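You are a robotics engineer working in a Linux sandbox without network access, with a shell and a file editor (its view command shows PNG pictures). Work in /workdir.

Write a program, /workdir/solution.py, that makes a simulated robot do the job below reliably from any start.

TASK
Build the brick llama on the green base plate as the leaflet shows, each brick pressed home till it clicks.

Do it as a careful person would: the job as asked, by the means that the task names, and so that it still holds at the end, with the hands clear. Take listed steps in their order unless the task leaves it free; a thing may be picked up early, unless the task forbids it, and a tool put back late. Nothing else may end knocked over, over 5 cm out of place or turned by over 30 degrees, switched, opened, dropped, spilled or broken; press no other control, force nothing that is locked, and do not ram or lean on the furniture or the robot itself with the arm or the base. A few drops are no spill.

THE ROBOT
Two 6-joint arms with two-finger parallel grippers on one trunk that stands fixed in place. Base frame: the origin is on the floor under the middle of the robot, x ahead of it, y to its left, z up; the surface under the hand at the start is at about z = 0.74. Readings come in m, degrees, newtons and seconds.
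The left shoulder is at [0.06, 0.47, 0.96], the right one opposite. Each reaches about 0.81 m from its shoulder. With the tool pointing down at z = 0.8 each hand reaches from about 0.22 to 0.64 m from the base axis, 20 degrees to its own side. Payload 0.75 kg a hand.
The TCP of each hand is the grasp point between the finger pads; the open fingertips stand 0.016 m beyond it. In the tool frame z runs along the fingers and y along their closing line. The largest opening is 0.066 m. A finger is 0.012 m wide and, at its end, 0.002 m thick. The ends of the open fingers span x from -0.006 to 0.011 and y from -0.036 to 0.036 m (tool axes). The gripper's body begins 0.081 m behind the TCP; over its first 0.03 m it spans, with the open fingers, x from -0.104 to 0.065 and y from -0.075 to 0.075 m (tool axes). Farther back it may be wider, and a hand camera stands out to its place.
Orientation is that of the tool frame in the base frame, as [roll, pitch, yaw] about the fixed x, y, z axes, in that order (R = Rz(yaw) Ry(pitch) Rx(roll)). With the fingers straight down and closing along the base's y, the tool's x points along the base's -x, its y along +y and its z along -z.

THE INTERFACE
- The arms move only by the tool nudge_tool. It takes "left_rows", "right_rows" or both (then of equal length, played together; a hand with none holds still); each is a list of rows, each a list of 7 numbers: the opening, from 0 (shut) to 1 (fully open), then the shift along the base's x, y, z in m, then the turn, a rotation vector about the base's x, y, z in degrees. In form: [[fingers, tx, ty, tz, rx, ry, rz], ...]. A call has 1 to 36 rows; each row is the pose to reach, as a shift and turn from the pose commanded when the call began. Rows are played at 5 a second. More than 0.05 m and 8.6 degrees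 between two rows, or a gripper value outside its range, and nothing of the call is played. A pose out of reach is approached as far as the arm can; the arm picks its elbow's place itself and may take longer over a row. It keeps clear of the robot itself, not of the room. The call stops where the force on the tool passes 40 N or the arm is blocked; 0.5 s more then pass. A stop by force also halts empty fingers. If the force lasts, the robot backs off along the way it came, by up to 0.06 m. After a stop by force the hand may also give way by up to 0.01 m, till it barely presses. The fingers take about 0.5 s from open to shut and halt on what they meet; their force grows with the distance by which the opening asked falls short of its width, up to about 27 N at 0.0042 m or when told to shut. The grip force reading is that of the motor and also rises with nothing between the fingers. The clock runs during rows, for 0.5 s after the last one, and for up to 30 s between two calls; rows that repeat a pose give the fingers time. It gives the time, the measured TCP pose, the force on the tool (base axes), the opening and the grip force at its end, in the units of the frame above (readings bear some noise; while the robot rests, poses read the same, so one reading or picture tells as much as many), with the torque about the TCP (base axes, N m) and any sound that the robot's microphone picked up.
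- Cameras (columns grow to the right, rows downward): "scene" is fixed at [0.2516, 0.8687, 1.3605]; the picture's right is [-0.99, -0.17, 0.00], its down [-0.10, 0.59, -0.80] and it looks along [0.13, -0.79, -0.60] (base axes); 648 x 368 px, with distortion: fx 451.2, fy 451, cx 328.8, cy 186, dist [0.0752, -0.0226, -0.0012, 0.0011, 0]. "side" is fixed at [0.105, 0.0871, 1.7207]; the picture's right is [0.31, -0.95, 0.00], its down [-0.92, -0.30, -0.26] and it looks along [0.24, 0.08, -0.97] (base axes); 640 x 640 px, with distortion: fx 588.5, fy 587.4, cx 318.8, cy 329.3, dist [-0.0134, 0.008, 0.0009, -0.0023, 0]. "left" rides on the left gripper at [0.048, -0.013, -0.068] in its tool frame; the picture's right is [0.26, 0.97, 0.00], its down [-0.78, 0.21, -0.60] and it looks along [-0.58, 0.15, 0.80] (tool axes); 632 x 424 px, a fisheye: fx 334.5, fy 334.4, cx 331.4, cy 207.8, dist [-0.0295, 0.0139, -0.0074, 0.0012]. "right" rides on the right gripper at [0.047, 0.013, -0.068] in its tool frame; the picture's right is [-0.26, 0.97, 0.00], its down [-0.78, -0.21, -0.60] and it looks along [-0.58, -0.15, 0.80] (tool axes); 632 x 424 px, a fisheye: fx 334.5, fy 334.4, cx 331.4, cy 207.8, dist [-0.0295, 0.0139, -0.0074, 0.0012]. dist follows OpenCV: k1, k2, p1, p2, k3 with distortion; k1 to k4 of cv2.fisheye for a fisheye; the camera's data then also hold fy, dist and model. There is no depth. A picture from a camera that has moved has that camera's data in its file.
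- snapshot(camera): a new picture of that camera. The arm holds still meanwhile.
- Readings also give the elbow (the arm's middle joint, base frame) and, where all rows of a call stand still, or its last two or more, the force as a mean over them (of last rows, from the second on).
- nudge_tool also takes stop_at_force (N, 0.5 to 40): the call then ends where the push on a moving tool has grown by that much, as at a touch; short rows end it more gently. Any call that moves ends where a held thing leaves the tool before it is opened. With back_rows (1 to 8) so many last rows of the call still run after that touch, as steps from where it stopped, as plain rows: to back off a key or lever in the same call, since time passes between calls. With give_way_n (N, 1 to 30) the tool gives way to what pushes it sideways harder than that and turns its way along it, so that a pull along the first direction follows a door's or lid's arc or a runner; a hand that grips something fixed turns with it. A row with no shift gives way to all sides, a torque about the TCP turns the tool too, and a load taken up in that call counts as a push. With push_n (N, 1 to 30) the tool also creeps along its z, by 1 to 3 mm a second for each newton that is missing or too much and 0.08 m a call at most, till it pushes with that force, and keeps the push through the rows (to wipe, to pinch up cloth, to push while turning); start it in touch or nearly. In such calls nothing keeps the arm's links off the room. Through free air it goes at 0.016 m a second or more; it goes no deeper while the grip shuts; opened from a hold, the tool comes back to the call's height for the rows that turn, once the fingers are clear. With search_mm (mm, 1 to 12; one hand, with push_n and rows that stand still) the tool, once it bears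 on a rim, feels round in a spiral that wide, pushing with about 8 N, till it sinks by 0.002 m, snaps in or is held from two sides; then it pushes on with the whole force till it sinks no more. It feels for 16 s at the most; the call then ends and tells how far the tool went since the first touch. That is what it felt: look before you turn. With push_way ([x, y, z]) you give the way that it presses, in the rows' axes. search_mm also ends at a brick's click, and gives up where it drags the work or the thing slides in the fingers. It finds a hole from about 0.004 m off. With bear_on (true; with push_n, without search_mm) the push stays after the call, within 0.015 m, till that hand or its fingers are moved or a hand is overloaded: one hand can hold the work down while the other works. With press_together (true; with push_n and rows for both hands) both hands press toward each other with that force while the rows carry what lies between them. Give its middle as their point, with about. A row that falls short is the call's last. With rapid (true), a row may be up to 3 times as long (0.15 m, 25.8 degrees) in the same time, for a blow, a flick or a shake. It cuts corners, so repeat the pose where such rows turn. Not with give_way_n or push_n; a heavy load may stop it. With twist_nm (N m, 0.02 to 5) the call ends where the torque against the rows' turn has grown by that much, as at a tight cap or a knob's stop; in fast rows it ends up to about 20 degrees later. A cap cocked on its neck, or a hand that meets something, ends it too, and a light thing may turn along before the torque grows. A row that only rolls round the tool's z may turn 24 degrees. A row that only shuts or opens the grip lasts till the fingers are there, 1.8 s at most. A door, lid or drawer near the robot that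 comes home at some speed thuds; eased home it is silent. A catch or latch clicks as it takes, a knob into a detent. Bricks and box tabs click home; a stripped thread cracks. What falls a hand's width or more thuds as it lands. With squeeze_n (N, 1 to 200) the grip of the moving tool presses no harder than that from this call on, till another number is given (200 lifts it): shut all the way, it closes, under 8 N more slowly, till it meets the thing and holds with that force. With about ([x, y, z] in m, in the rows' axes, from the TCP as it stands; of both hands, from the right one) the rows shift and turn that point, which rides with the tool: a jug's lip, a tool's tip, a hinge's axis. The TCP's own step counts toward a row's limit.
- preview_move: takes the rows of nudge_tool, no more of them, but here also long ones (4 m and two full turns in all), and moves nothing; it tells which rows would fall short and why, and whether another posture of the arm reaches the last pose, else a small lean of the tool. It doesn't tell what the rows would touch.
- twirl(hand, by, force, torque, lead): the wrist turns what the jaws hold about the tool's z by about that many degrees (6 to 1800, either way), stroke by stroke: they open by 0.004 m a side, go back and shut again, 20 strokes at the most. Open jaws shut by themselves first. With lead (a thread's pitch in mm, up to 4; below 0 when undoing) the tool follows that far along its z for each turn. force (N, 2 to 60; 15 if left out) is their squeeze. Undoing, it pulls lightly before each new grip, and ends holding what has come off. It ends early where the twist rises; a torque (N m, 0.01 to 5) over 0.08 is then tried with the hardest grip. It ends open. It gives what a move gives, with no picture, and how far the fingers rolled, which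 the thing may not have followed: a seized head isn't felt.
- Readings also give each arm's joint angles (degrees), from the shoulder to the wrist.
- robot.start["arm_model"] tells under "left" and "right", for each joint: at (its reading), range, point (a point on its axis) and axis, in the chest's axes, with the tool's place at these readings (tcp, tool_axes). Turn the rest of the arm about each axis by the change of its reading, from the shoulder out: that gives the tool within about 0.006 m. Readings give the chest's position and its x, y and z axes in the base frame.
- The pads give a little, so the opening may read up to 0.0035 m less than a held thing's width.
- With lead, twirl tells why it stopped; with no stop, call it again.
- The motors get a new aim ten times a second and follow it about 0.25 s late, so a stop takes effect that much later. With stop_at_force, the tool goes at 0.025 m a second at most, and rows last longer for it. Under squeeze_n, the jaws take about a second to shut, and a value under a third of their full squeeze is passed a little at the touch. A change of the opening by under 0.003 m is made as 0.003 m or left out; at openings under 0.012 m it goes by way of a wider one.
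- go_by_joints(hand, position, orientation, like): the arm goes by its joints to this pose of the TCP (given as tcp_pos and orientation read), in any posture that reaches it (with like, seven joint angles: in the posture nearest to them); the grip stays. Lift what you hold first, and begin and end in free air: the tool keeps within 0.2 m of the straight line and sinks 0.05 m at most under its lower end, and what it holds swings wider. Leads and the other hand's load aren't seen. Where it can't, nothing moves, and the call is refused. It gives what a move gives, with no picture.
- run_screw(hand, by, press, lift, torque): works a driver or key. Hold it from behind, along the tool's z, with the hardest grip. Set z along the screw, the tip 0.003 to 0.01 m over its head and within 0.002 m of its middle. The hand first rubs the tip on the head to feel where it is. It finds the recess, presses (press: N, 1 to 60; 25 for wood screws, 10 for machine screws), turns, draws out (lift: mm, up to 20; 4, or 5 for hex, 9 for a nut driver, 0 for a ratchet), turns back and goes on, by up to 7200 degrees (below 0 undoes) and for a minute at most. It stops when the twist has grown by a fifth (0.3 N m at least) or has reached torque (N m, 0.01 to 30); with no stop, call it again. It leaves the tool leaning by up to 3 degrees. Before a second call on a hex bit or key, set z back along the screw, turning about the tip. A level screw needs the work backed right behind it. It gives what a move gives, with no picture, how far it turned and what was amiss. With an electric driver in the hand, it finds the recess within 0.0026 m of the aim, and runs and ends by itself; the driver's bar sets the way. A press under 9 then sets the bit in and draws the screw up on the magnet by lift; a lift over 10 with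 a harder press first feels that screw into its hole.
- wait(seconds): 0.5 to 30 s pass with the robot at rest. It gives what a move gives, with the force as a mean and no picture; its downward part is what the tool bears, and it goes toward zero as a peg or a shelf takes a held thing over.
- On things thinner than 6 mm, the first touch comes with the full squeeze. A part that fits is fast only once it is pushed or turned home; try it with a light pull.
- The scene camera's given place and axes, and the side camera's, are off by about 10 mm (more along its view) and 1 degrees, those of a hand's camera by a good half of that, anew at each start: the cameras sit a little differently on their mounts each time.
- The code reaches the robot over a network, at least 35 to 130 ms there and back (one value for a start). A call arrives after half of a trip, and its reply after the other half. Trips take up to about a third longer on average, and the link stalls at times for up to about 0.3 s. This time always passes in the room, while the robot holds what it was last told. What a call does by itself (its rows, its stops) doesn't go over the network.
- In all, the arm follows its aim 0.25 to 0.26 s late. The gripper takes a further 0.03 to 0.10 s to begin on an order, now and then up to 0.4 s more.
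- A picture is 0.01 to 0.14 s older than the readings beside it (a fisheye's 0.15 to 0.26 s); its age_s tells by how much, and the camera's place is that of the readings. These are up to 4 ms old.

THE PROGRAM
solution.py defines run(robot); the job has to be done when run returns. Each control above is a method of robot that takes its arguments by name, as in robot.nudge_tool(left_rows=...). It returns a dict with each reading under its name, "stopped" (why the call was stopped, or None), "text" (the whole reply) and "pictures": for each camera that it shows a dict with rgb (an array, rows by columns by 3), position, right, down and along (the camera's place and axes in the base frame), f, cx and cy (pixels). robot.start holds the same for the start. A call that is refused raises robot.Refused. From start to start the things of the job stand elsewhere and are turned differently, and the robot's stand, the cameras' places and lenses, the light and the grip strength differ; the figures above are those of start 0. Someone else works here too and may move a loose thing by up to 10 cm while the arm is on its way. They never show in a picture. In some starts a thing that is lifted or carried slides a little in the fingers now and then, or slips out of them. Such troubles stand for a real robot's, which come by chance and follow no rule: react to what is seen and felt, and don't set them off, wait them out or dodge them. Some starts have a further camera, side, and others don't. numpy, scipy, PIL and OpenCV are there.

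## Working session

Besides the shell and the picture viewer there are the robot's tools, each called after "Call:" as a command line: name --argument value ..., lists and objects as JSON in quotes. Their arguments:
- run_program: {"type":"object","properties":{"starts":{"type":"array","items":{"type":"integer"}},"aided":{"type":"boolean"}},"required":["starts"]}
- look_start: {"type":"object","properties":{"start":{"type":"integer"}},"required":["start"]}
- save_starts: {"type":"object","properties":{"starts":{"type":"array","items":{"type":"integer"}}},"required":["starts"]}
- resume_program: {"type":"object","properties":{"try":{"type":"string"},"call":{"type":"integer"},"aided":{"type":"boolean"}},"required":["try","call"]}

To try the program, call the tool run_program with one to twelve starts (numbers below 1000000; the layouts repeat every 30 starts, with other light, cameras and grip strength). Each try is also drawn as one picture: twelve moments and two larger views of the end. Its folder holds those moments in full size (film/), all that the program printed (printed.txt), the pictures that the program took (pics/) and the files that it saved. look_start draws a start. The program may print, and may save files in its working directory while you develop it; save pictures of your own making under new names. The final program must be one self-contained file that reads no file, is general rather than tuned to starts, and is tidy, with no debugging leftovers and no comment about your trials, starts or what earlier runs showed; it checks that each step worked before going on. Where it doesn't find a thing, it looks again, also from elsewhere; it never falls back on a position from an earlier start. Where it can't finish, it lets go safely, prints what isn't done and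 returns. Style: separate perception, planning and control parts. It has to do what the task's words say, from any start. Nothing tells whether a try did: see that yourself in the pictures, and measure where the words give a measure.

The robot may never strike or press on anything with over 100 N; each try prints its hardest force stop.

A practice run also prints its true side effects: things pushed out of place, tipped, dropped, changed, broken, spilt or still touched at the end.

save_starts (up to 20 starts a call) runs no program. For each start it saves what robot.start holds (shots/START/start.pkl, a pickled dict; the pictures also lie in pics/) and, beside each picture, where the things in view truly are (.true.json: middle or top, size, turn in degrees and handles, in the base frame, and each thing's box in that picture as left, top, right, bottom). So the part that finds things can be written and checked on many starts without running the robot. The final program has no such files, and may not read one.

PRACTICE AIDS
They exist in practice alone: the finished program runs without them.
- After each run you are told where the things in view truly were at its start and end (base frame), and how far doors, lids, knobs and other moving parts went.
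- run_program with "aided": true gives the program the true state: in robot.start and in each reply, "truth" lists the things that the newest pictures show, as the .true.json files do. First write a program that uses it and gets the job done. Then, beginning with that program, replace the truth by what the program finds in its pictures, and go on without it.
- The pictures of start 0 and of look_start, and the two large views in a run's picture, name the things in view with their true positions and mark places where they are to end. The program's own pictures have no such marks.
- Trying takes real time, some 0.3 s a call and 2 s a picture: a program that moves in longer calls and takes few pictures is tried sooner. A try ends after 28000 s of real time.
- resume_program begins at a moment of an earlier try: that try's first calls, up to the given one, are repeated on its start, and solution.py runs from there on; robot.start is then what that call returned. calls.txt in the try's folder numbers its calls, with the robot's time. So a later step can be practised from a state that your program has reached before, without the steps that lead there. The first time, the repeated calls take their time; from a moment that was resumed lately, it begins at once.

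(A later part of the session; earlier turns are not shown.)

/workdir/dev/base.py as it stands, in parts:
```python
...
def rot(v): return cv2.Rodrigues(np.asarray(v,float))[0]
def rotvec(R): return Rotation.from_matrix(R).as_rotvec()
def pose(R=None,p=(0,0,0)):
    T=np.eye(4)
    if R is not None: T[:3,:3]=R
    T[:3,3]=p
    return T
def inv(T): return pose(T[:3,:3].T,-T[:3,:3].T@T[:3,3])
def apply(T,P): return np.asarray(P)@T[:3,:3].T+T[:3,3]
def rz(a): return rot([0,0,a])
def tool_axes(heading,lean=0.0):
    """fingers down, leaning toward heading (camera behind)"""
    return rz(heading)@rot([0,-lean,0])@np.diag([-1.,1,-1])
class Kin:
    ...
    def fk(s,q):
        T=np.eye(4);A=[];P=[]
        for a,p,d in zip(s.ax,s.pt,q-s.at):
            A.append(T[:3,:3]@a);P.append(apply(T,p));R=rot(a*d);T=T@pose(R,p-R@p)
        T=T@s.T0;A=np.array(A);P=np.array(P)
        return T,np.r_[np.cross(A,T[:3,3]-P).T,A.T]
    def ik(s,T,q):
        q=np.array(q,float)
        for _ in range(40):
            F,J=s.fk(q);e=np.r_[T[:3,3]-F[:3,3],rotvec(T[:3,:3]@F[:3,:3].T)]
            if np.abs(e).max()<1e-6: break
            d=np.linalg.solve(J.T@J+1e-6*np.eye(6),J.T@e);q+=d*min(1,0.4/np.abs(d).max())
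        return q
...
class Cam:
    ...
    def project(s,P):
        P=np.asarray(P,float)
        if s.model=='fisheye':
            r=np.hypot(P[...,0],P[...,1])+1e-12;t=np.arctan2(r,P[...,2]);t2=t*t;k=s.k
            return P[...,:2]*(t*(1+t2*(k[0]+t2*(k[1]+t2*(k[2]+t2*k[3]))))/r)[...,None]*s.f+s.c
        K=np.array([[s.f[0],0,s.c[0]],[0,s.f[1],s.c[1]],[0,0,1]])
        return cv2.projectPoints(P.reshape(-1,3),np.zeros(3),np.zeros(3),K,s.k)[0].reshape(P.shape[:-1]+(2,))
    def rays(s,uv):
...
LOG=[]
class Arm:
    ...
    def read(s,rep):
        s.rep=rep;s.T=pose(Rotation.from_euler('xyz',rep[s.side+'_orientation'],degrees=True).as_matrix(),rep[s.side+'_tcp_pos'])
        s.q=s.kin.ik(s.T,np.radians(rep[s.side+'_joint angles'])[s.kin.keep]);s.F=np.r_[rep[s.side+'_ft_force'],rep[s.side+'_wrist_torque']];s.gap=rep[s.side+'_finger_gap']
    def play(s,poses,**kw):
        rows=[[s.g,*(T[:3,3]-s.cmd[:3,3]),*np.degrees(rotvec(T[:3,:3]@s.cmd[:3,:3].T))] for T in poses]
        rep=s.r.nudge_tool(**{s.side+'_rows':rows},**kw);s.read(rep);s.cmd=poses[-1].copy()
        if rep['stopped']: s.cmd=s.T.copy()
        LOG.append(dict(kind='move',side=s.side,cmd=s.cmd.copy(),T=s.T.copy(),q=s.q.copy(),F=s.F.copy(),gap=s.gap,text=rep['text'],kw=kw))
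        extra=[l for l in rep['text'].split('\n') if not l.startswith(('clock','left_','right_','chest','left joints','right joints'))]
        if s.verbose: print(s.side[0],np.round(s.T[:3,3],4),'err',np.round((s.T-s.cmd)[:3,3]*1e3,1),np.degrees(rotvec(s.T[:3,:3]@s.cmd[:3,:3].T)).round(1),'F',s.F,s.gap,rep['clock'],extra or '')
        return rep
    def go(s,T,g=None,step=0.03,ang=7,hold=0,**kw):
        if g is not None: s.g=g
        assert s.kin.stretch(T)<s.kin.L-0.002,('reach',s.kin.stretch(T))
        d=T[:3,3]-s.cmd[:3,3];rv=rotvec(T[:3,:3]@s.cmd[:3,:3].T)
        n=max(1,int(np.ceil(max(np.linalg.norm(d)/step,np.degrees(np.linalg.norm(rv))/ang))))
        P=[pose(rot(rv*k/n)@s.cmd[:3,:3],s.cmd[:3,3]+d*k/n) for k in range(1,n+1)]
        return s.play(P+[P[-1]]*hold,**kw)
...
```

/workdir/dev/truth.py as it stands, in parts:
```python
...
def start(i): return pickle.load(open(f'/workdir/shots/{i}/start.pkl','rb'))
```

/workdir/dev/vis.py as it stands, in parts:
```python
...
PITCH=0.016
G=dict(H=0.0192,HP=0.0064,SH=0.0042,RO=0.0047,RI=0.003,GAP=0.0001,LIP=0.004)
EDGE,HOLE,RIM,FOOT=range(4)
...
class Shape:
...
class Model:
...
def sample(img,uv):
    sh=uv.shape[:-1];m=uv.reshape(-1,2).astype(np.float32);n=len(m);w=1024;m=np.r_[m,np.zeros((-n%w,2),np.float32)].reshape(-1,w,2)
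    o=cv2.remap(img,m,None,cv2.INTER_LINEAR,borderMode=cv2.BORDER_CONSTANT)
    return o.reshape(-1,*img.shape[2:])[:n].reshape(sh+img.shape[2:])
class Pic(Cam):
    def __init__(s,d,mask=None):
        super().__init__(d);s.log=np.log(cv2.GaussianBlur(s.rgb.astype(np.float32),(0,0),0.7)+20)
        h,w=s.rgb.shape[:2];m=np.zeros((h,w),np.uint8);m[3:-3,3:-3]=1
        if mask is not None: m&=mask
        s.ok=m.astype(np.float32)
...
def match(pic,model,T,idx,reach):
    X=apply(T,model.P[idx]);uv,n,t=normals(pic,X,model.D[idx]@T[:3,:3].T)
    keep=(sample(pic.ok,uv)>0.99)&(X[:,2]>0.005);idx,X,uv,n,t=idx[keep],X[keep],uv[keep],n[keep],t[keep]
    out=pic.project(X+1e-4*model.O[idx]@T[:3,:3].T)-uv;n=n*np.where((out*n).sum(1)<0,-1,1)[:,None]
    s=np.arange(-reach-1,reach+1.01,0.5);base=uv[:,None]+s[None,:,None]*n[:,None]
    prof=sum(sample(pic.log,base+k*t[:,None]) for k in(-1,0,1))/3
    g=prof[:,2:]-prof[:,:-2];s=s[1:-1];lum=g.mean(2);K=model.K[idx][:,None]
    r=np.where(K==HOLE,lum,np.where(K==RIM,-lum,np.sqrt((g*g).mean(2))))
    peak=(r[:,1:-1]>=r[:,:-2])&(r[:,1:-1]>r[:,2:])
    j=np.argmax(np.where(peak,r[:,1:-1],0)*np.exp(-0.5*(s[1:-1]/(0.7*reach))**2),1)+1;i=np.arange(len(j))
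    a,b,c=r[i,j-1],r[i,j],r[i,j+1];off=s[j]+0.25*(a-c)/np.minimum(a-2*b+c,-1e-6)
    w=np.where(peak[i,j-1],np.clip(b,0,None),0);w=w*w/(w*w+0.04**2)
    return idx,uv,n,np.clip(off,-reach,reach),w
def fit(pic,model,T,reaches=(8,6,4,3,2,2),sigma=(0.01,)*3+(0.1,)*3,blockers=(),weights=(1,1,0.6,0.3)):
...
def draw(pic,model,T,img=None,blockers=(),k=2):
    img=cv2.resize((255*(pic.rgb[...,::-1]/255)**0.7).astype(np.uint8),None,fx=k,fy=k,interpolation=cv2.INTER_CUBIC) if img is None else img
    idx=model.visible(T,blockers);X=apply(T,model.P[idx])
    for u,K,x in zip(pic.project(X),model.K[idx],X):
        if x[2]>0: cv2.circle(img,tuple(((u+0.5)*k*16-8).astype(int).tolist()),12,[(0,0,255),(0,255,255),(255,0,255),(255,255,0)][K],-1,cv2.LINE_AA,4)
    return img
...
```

View /workdir/v/a.png

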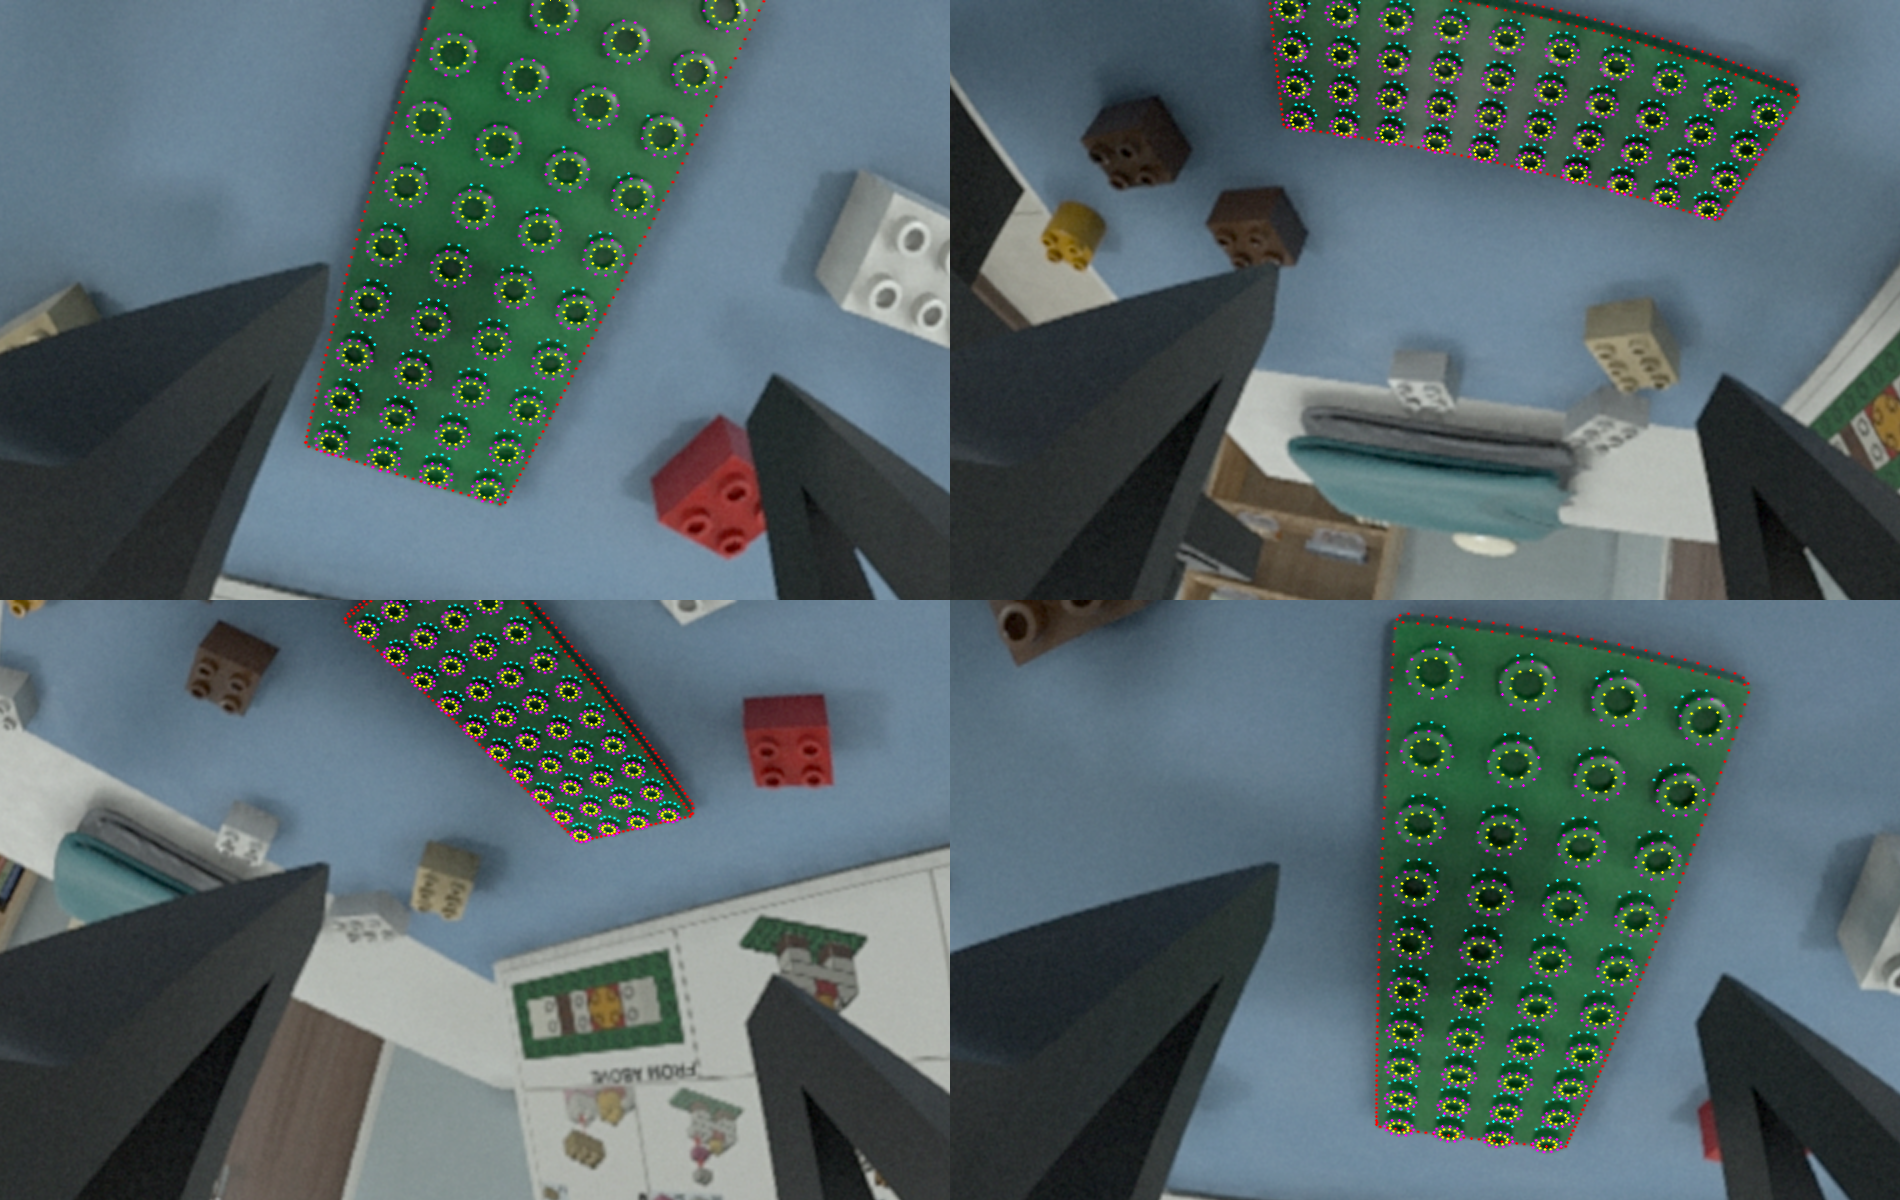

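```bash
cd /workdir; cat > dev/cal2.py <<'E'
import sys,pickle; sys.path.insert(0,'/workdir/dev')
from vis import *; from truth import *
from scipy.optimize import least_squares
np.set_printoptions(suppress=True,linewidth=200,precision=2)
D=[d for d in pickle.load(open('dev/cal.pkl','rb')) if d['e']['side']=='left' and d['q']>0.55][:28];k=Kin(start(0),'left')
TP=pose(rz(np.radians(171)),[0.509,0.143,0.746])
def res(x,use):
    x=x*use;r=[]
    for d in D:
        e=d['e'];q=e['q'];F,J=k.fk(q);mount=inv(e['T'])@Cam(e['pic']).T
        dq=x[:6]+np.r_[0,x[18]*J[2,1],x[19]*J[2,2],x[20]*J[2,3],x[20]*J[2,4],0]
        Tc=k.fk(q+dq)[0]@inv(F)@e['T']@mount@pose(rot(x[9:12]),x[6:9])
        P=pose(rot(x[15:18]),x[12:15]);E=inv(Tc@d['T'])@TP@P
        r+=[*(E[:3,3]*1e3),*(np.degrees(rotvec(E[:3,:3]))*3)]
    return np.r_[r,x*3]
for name,use in [('joints+plate xy yaw',[1]*6+[0]*6+[1,1,0,0,0,1]+[0]*3),('+mount',[1]*12+[1,1,0,0,0,1]+[0]*3),('+z',[1]*12+[1,1,1,0,0,1]+[0]*3),('+sag',[1]*12+[1,1,1,0,0,1]+[1]*3),('all',[1]*21)]:
    s=least_squares(res,np.zeros(21),args=(np.array(use),));r=s.fun[:-21].reshape(-1,6);x=s.x
    print(name,'rms mm',r[:,:3].std(0),'deg',r[:,3:].std(0)/3,'\n  dq',np.degrees(x[:6]),'mount',x[6:9]*1e3,np.degrees(x[9:12]),'plate',x[12:15]*1e3,np.degrees(x[15:18]),'sag',np.degrees(x[18:]))
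# dimensions
def cost(g,items):
    t=0
    for pic,mk,T in items:
        M=Model([(mk(g),np.eye(4))]);T,I=fit(pic,M,T,(3,2,2));t+=(I['w']*np.exp(-I['e']**2/0.5)).sum()/len(I['e'])
    return t/len(items)
items=[(Pic(d['e']['pic']),lambda g:Shape(10,4,'plate',g),d['T']) for d in D if d['q']>0.76][:8]
for key,vals in [('SH',[3.4,3.8,4.2,4.6,5]),('RO',[4.3,4.5,4.7,4.9,5.1]),('RI',[2.6,2.8,3,3.2,3.4]),('HP',[5.6,6,6.4,6.8,7.2]),('GAP',[-.2,0,.1,.2,.4])]:
    print(key,[(v,round(cost({**G,key:v*1e-3},items),3)) for v in vals])
E
python3 dev/cal2.py | sed 's/np.float64//g'
```

```text
joints+plate xy yaw rms mm [3.3  1.93 0.87] deg [0.68 0.17 0.15] 
  dq [-0.59  0.61 -0.84  1.64  0.49  1.08] mount [  616.09  5003.33 12063.79] [-0.  0.  0.] plate [-3.18 -2.25 -0.  ] [ 0.   0.  -0.7] sag [0. 0. 0.]
+mount rms mm [0.48 0.32 0.59] deg [0.32 0.3  0.09] 
  dq [-0.44  0.61 -0.86  2.08  0.61  6.94] mount [-0.57 -3.79 -1.73] [-0.62 -3.18  4.52] plate [ -0.82   3.9  187.44] [ 0.    0.   -0.34] sag [0. 0. 0.]
+z rms mm [0.5  0.26 0.51] deg [0.32 0.29 0.11] 
  dq [-0.45  0.76 -0.82  2.08  0.46  6.63] mount [-0.73 -4.59 -0.92] [-0.63 -3.02  4.28] plate [-0.89  3.87 -2.78] [ 0.    0.   -0.35] sag [0. 0. 0.]
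+sag rms mm [0.54 0.28 0.56] deg [0.3  0.27 0.11] 
  dq [-0.45  1.18 -1.35  2.08  0.34  6.35] mount [-0.93 -5.92  0.59] [-0.68 -2.88  4.05] plate [-1.46  4.18 -6.39] [  72.84 -428.34   -0.35] sag [ 0.32 -1.33 -1.52]
all rms mm [0.52 0.32 0.55] deg [0.29 0.27 0.1 ] 
  dq [-0.46  2.15 -1.26  2.    0.28  3.81] mount [-3.35 -5.91  0.73] [-0.69 -1.33  2.07] plate [  0.08   2.79 -13.62] [-0.42 -0.52 -0.38] sag [ 0.62 -0.62 -2.54]
SH [(3.4, (0.421)), (3.8, (0.434)), (4.2, (0.443)), (4.6, (0.446)), (5, (0.446))]
RO [(4.3, (0.395)), (4.5, (0.429)), (4.7, (0.443)), (4.9, (0.423)), (5.1, (0.385))]
RI [(2.6, (0.544)), (2.8, (0.522)), (3, (0.443)), (3.2, (0.366)), (3.4, (0.311))]
HP [(5.6, (0.444)), (6, (0.444)), (6.4, (0.443)), (6.8, (0.441)), (7.2, (0.44))]
GAP [(-0.2, (0.407)), (0, (0.431)), (0.1, (0.443)), (0.2, (0.453)), (0.4, (0.462))]
```

```bash
cd /workdir; python3 -c "
import pickle,numpy as np,cv2
log=[e for e in pickle.load(open('runs/005_start0/log.pkl','rb')) if e['kind']=='pic']
O=[e for e in log if e['tag']=='own'];print([e['gap'] for e in O])
st=np.mean([e['pic']['rgb'] for e in log if e['tag'] in('cal',) and e['side']=='left'],0)
sr=np.mean([e['pic']['rgb'] for e in log if e['tag'] in('cal','grip') and e['camera']=='right'],0)
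def g(I):
    I=cv2.resize(np.clip(255*(I[...,::-1]/110.)**0.8,0,255).astype(np.uint8),None,fx=1.5,fy=1.5,interpolation=cv2.INTER_CUBIC)
    for x in range(0,632,50): cv2.putText(I,str(x),(int(x*1.5),12),0,0.4,(0,0,255));cv2.line(I,(int(x*1.5),0),(int(x*1.5),20),(0,0,255))
    for y in range(0,424,50): cv2.putText(I,str(y),(0,int(y*1.5)),0,0.4,(0,0,255));cv2.line(I,(0,int(y*1.5)),(30,int(y*1.5)),(0,0,255))
    return I
M=np.vstack([np.hstack([g(st),g(sr)]),np.hstack([g(O[1]['pic']['rgb']),g(O[2]['pic']['rgb'])])])
cv2.imwrite('v/a.png',M)"
```

```text
[0.0659, 0.0301, 0.0]
```

View /workdir/v/a.png

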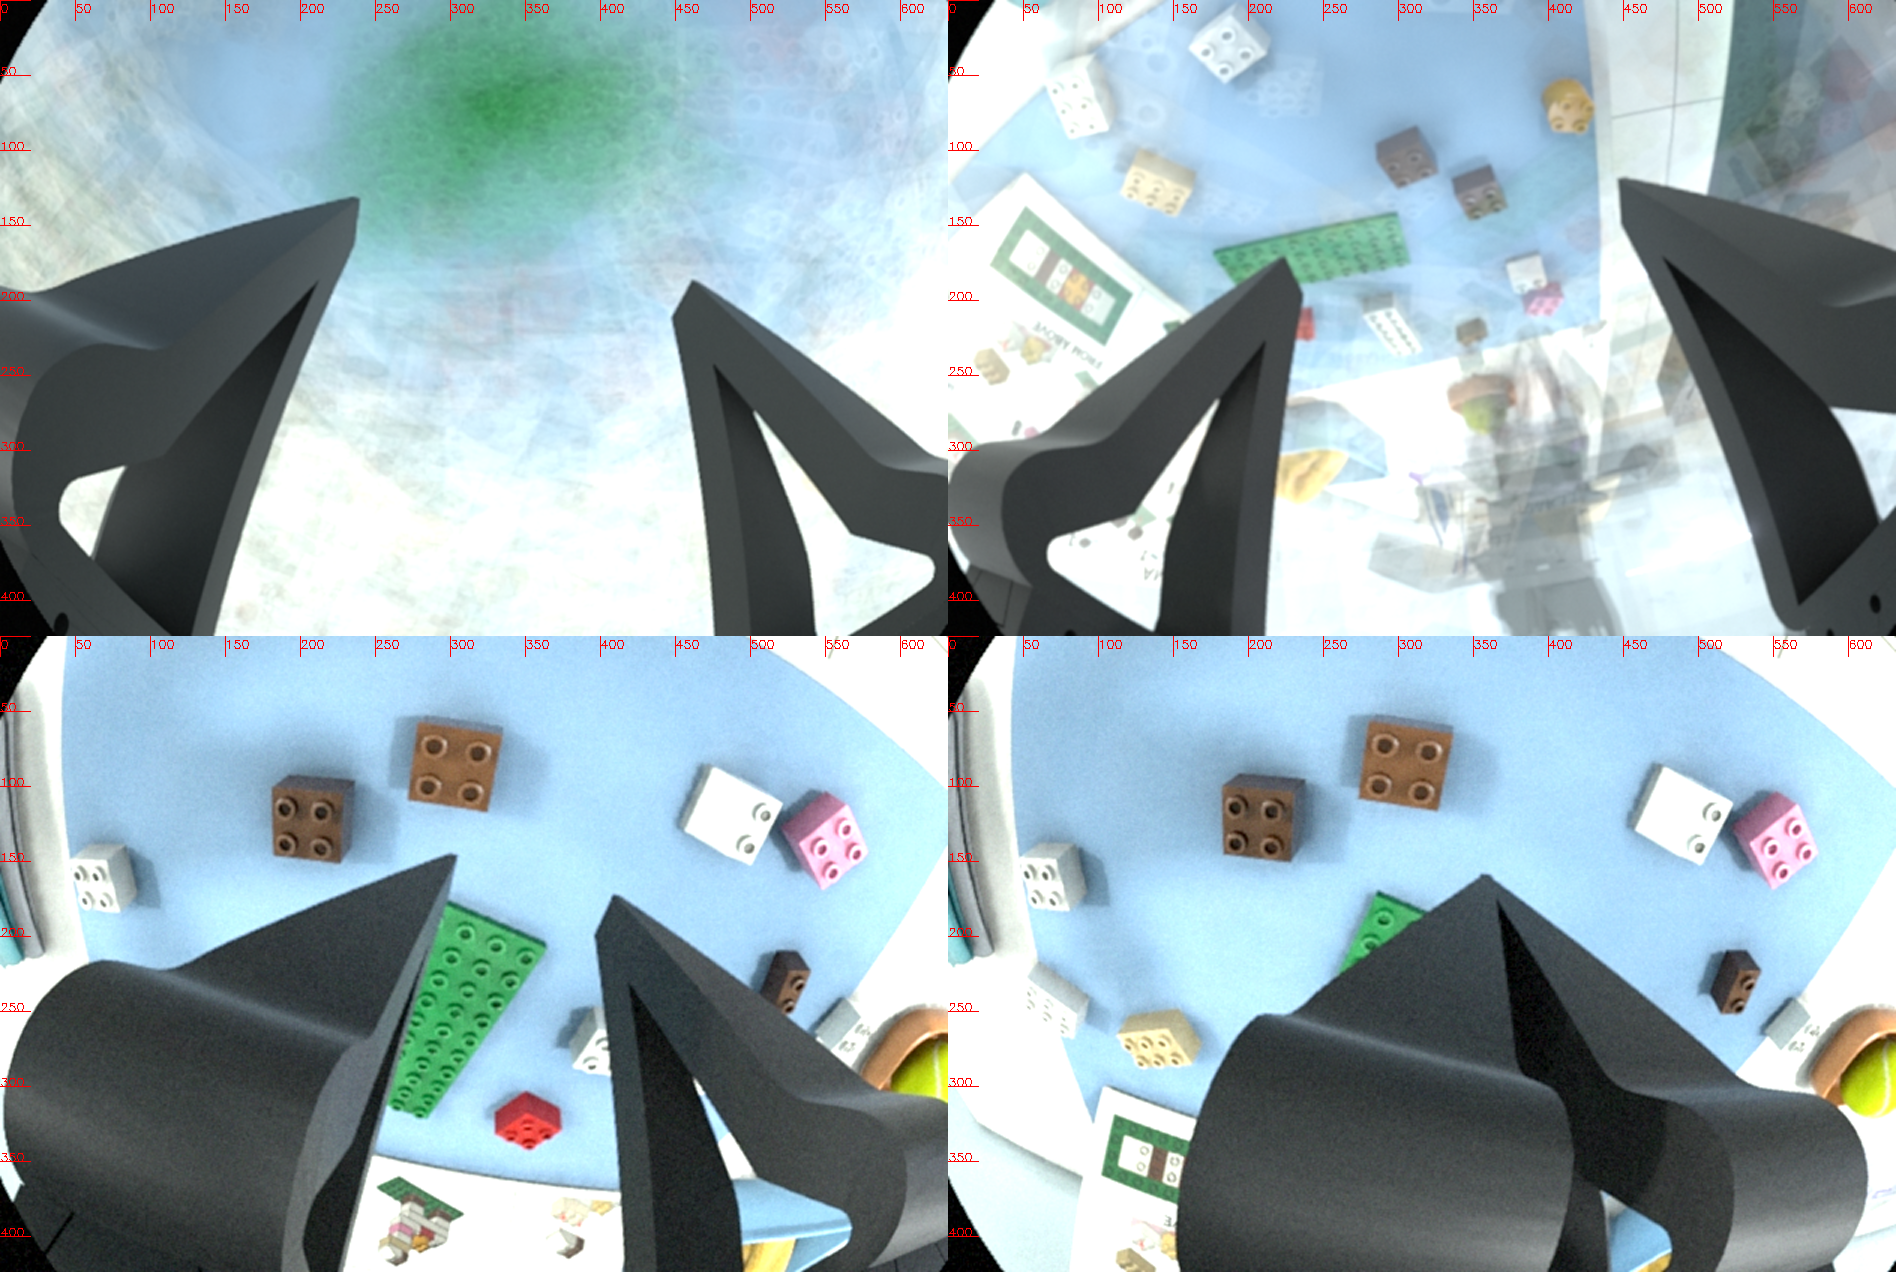

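```bash
cd /workdir; cat > dev/fing.py <<'E'
import sys,pickle; sys.path.insert(0,'/workdir/dev')
from vis import *; from truth import *
from scipy.optimize import least_squares
np.set_printoptions(suppress=True,linewidth=200,precision=2)
log=[e for e in pickle.load(open('runs/005_start0/log.pkl','rb')) if e['kind']=='pic']
e=[e for e in log if e['tag']=='own'][0];cl=Cam(e['pic']);ml=inv(e['T'])@cl.T
s=start(0);cr=Cam(s['pictures']['right']);mr=inv(pose(Rotation.from_euler('xyz',s['right_orientation'],degrees=True).as_matrix(),s['right_tcp_pos']))@cr.T
print(ml*1e3,mr*1e3)
obs=[('A',0,-1,.0659,239,133),('B',0,-1,.0659,237,162),('D',0,-1,.0659,25,194),('A',0,1,.0659,462,186),('B',0,1,.0659,448,211),('D',0,1,.0659,585,307),
('A',0,-1,.0301,304,146),('D',0,-1,.0301,115,223),('A',0,1,.0301,409,173),('B',0,1,.0301,397,201),('A',0,1,0,358,160),('D',0,-1,0,232,253),
('V',0,-1,.0659,211,187),('V',0,1,.0659,476,242),('V',0,1,.0301,421,232),('K',0,-1,.0659,110,231),('K',0,-1,.0301,247,266),('K',0,-1,0,385,293),('K',0,1,0,445,299),('K',0,1,.0659,590,310),
('A',1,-1,.0659,224,171),('B',1,-1,.0659,236,197),('A',1,1,.0659,448,119),('B',1,1,.0659,449,148),('V',1,-1,.0659,211,227),('V',1,1,.0659,476,170),('K',1,1,.0659,590,203),('K',1,-1,.0659,97,295)]
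lines=[(0,-1,.0659,127,423),(0,1,.0659,476,423),(0,1,.0301,416,423),(0,-1,.0301,228,423),(1,-1,.0659,211,423),(1,1,.0659,548,397),(0,-1,.0659,166,300),(0,1,.0659,464,300)]
names='ABDVK'
def res(x):
    r=[];ms=[ml@pose(None,x[0:3]),mr@pose(None,x[3:6])];V={n:x[6+3*i:9+3*i] for i,n in enumerate(names)};C=np.r_[x[21:23],-0.05]
    for n,c,sg,g,u,v in obs: r+=list(cl.project(apply(inv(ms[c]),(V[n]+[0,g/2,0])*[1,sg,1]))-[u,v])
    for c,sg,g,u,v in lines:
        a,b=[apply(inv(ms[c]),(p+[0,g/2,0])*[1,sg,1]) for p in(V['B'],C)];n=np.cross(a,b);r.append(334*cl.rays(np.array([u,v],float))@n/np.linalg.norm(n))
    return np.r_[r,x[:6]*100,(V['A'][2]-0.016)*1e4,(V['B'][2]-0.016)*1e4]
x0=np.r_[np.zeros(6),.006,0,.016,-.004,0,.016,.02,.02,-.03,0,0,0,.02,0,-.03,-.03,0]
s=least_squares(res,x0);print(s.fun);x=s.x*1e3;print(ml[:3,:3]@x[:3],mr[:3,:3]@x[3:6]);print({n:x[6+3*i:9+3*i] for i,n in enumerate(names)},x[21:])
E
python3 dev/fing.py
```

```text
[[ 256.22 -775.37 -577.19   47.26]
 [ 966.62  204.57  154.29  -13.46]
 [  -1.56 -597.46  801.9   -67.71]
 [   0.      0.      0.   1000.  ]] [[-255.56 -775.52 -577.28   48.47]
 [ 966.79 -205.61 -151.77   12.56]
 [  -1.   -596.9   802.32  -67.84]
 [   0.      0.      0.   1000.  ]]
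[-3.12 -1.38 -3.79 -0.32 12.48  6.66  0.47  0.13  0.53 -1.03 20.86 -3.31 -0.34 -0.12  8.66  3.05 -1.47 -1.9  -2.13 -3.81 -3.35 -2.25 -9.4  -2.59 -1.22 -0.87  1.31  0.12 -3.98 -2.32 -5.83  0.88  2.74
  2.17 -1.7  -1.34 -2.81  0.17  0.96 -0.03 -1.65  2.69 -0.57  1.12 -0.15  1.74  0.59  2.17 -1.49  1.45  0.44  1.09 -1.05 -2.43  1.49 -1.46  6.54  0.81 -1.08 -4.61 -2.11  4.81  6.59  0.83 -0.34 -0.56
  0.45 -0.21 -0.12  0.4   0.06 -0.07]
[ 0.81 -3.73  6.96] [-0.81 -2.41  3.92]
{'A': array([10.05, -0.75, 16.01]), 'B': array([ 1.05, -1.06, 15.99]), 'D': array([ 15.73,  23.41, -30.3 ]), 'V': array([ 4.89,  0.17, -2.24]), 'K': array([ 21.06,   3.92, -37.03])} [-24.82   6.83]
```

```bash
cd /workdir; python3 - <<'E'
import re
s=open('dev/vis.py').read()
s=s.replace("SH=0.0042,RO=0.0047,RI=0.003","SH=0.0044,RO=0.0047,RI=0.0028")
s=s.replace("s.log=np.log(cv2.GaussianBlur(s.rgb.astype(np.float32),(0,0),0.7)+20)","s.img=cv2.GaussianBlur(s.rgb.astype(np.float32),(0,0),0.7);s.log=np.log(s.img+20)")
s=s.replace("prof=sum(sample(pic.log,base+k*t[:,None]) for k in(-1,0,1))/3","prof=sum(sample(pic.img,base+k*t[:,None]) for k in(-1,0,1))/3;prof=prof/(prof.mean((1,2),keepdims=True)+20)")
open('dev/vis.py','w').write(s)
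E
python3 dev/cal1.py >/dev/null; python3 dev/cal2.py | sed 's/np.float64//g' | tail -13 | sed -n '3,4p;9,13p'
cat > dev/fing2.py <<'E'
import sys,pickle; sys.path.insert(0,'/workdir/dev')
from vis import *; from truth import *
from scipy.optimize import least_squares
np.set_printoptions(suppress=True,linewidth=200,precision=2)
class FM:
    def __init__(s,v,gap):
        A,B,C,A2,D=v;E=[]
        for sg in(-1,1):
            for p,q,o,n in[(A,B,(0,-1,0),4),(B,C,(-1,-1,0),14),(A2,D,(1,1,1),14)]:
                if sg*0: continue
                t=np.linspace(0.12,0.88,n)[:,None];f=np.array([1,sg,1]);P=(p+t*(q-p)+[0,gap/2,0])*f;d=(q-p)*f
                E.append((P,np.tile(d/np.linalg.norm(d),(n,1)),np.tile(np.array(o)*f,(n,1))))
        s.P,s.D,s.O=(np.concatenate([e[k] for e in E]) for k in range(3));s.K=np.full(len(s.P),HOLE)
    def visible(s,T,b=()): return np.arange(len(s.P))
def V(x): return np.array([[x[0],x[1],16],[x[2],x[3],16],[x[4],x[5],-20],[x[6],x[7],16],[x[8],x[9],-20]])*1e-3
def tp(s,side): return pose(Rotation.from_euler('xyz',s[side+'_orientation'],degrees=True).as_matrix(),s[side+'_tcp_pos'])
data=[]
for i in range(30):
    s=start(i)
    for side in('left','right'):
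        p=Pic(s['pictures'][side]);data.append([p,inv(p.T)@tp(s,side),s[side+'_finger_gap'],len(data)])
print('given mounts',np.array([inv(d[1])[:3,3]*[1,1 if k%2 else -1,1] for k,d in enumerate(data)]).mean(0)*1e3,np.array([inv(d[1])[:3,3]*[1,1 if k%2 else -1,1] for k,d in enumerate(data)]).std(0)*1e3)
log=[e for e in pickle.load(open('runs/005_start0/log.pkl','rb')) if e['kind']=='pic' and e['tag']=='own']
data+=[[Pic(e['pic']),data[0][1],e['gap'],0] for e in log[:2]]
x=np.array([10,-.7,1,-1,-13,3.3,10,1,14.5,18.5]);sh=np.tile([0,0.003,-0.005,0,0,0.],(60,1))
for k in range(60):
    p,T,g,_=data[k];M=FM(V(x),g);best=(0,)
    for dx in(-6,-3,0,3,6):
        for dy in(-4,0,4):
            T1,I=fit(p,M,T@pose(None,np.array([dx,dy,-5])*1e-3),(12,8,5,3),sigma=(0.005,)*3+(0.008,)*3)
            if I and I['q']>best[0]: best=(I['q'],T1)
    D=inv(T)@best[1];sh[k]=np.r_[D[:3,3],rotvec(D[:3,:3])]
for it in range(4):
    obs=[]
    for p,T,g,k in data:
        M=FM(V(x),g);idx,uv,n,off,w=match(p,M,T@pose(rot(sh[k,3:]),sh[k,:3]),M.visible(T),4 if it else 6);obs.append((idx,n,(uv*n).sum(1)+off,np.sqrt(w)))
    def r1(x,s,j):
        p,T,g,k=data[j];idx,n,goal,w=obs[j];return w*((p.project(apply(T@pose(rot(s[3:]),s[:3]),FM(V(x),g).P[idx]))*n).sum(1)-goal)
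    for rep in range(2):
        x=least_squares(lambda x:np.concatenate([r1(x,sh[d[3]],j)*(5 if d[3]==0 else 1) for j,d in enumerate(data)]),x,loss='soft_l1',f_scale=0.5).x
        m=np.median(sh[:,:3],0)
        for k in range(60): sh[k]=least_squares(lambda s:np.r_[np.concatenate([r1(x,s,j) for j,d in enumerate(data) if d[3]==k]),(s[:3]-m)/0.004,s[3:]/0.008],sh[k],loss='soft_l1',f_scale=0.5,x_scale=0.003).x
    print(x,'shift mean',sh[::2,:3].mean(0)*1e3,sh[1::2,:3].mean(0)*1e3,'sd',sh[:,:3].std(0)*1e3,'rot',np.degrees(sh[:,3:].mean(0)),np.degrees(sh[:,3:].std(0)),'res',np.median(np.abs(np.concatenate([r1(x,sh[d[3]],j) for j,d in enumerate(data)]))))
print(sh[:12,:3]*1e3)
ims=[draw(data[j][0],FM(V(x),data[j][2]),data[j][1]@pose(rot(sh[data[j][3],3:]),sh[data[j][3],:3]))[200:700,150:1100] for j in(0,61,5,47)]
cv2.imwrite('v/a.png',np.vstack([np.hstack(ims[:2]),np.hstack(ims[2:])]))
E
time python3 dev/fing2.py
```

```text
+z rms mm [0.31 0.21 0.29] deg [0.18 0.15 0.07] 
  dq [-0.47  0.54 -0.76  2.09  0.47  5.77] mount [-1.68 -4.26  0.33] [-0.36 -2.47  3.62] plate [-1.16  3.82 -1.51] [ 0.    0.   -0.38] sag [0. 0. 0.]
SH [(3.4, (0.505)), (3.8, (0.528)), (4.2, (0.542)), (4.6, (0.543)), (5, (0.533))]
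RO [(4.3, (0.485)), (4.5, (0.53)), (4.7, (0.544)), (4.9, (0.517)), (5.1, (0.471))]
RI [(2.6, (0.54)), (2.8, (0.544)), (3, (0.485)), (3.2, (0.402)), (3.4, (0.338))]
HP [(5.6, (0.546)), (6, (0.546)), (6.4, (0.544)), (6.8, (0.541)), (7.2, (0.538))]
GAP [(-0.2, (0.509)), (0, (0.534)), (0.1, (0.544)), (0.2, (0.55)), (0.4, (0.551))]
given mounts [ 47.47  12.56 -67.87] [0.73 0.73 0.24]
[-15.25  -0.25  -0.1   -0.32 -12.6    2.95   9.32   0.95  16.13  17.08] shift mean [ 0.47 -0.28 -3.84] [ 1.1   0.06 -2.39] sd [4.34 3.32 4.15] rot [-0.02  0.36 -0.05] [0.35 1.55 0.8 ] res 0.19947654876490178
[-85.02   2.19  -0.61  -0.09 -12.75   3.01   9.19   1.25  16.31  16.46] shift mean [ 0.53 -0.22 -3.99] [ 1.16 -0.01 -2.6 ] sd [4.37 3.31 4.22] rot [-0.04  0.3  -0.08] [0.44 1.4  0.91] res 0.13797339329828806
[-147.01    4.41   -0.37   -0.23  -13.14    3.23    9.18    1.2    16.32   16.52] shift mean [ 0.55 -0.18 -3.97] [ 1.19 -0.06 -2.62] sd [4.37 3.34 4.23] rot [-0.06  0.29 -0.09] [0.37 1.29 0.93] res 0.1280208769947174
[-214.08    6.76   -0.47   -0.18  -13.07    3.21    9.16    1.18   16.31   16.59] shift mean [ 0.55 -0.16 -3.93] [ 1.19 -0.06 -2.59] sd [4.38 3.33 4.2 ] rot [-0.04  0.27 -0.08] [0.43 1.11 0.96] res 0.12958879000326107
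[[-1.52  4.37 -2.45]
 [ 0.55  2.01  0.18]
 [ 4.66 -4.02 -6.07]
 [-5.75 -1.52 -3.61]
 [ 1.97  2.28  0.85]
 [ 4.94  4.18 -5.24]
 [-3.62 -1.36 -4.66]
 [ 5.52  0.31 -5.33]
 [-4.88 -1.37  2.48]
 [-3.31 -0.14  4.83]
 [ 4.6  -4.04 -2.19]
 [ 1.22  2.81 -6.16]]
real	0m19.097s
user	0m27.434s
sys	0m0.609s
```

View /workdir/v/a.png

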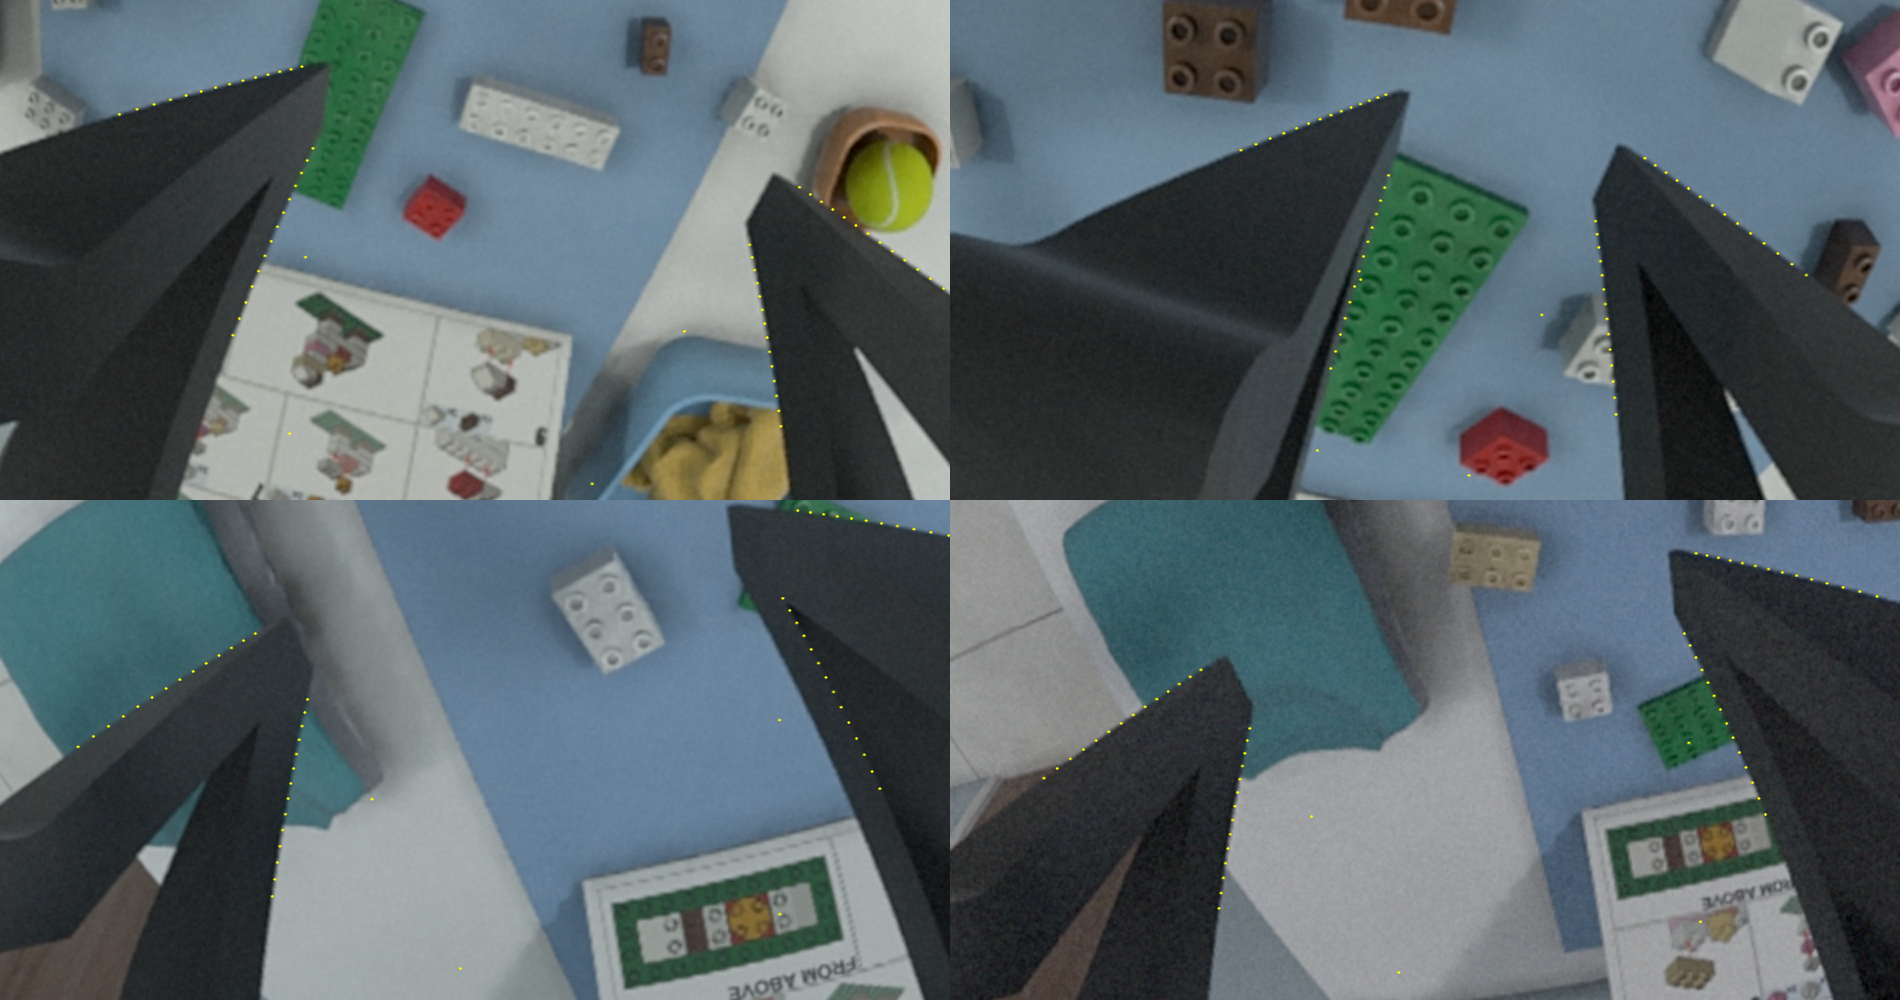

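```bash
cd /workdir
cat > solution.py <<'E'
import sys; sys.path.insert(0,'/workdir/dev')
from base import *
import pickle
np.set_printoptions(suppress=True,linewidth=200)
def run(robot):
    L=Arm(robot,'left');R=Arm(robot,'right');d=np.radians;L.verbose=R.verbose=False
    try:
        L.go(pose(tool_axes(0),[0.35,0.3,1.0]));R.go(pose(tool_axes(0),[0.35,-0.3,1.0]))
        for A,T in[(L,pose(tool_axes(d(-70),d(20)),[0.40,0.05,0.85])),(R,pose(tool_axes(d(50),d(0)),[0.33,-0.15,0.85]))]:
            A.go(T,hold=5);q0=A.kin.ik(T,A.q);amp=d(np.array([0.8,2.4,1.6,1.6,1.6,1.6]))*[1,1,-1,1,1,1]
            for s in list(np.linspace(0,1,7))+list(np.linspace(1,-1,13))+list(np.linspace(-1,0.5,10)):
                A.play([A.kin.fk(q0+amp*s)[0]]);LOG[-1]['tag']='stair'
            for k in range(3):
                A.play([A.cmd]*10);LOG[-1]['tag']='rest'
            for sg in(1,-1):
                A.play([A.kin.fk(q0+amp*sg)[0]]*2)
                A.play([A.kin.fk(q0-sg*amp*a*(-1)**k)[0] for k,a in enumerate([.8,.6,.45,.33,.24,.17,.12,.07,0]) for _ in range(2)]);LOG[-1]['tag']='dither'
            A.go(pose(tool_axes(0),[0.35,0.3 if A is L else -0.3,1.0]))
    finally:
        pickle.dump(LOG,open('log.pkl','wb'))
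E
```

```text
(no output)
```

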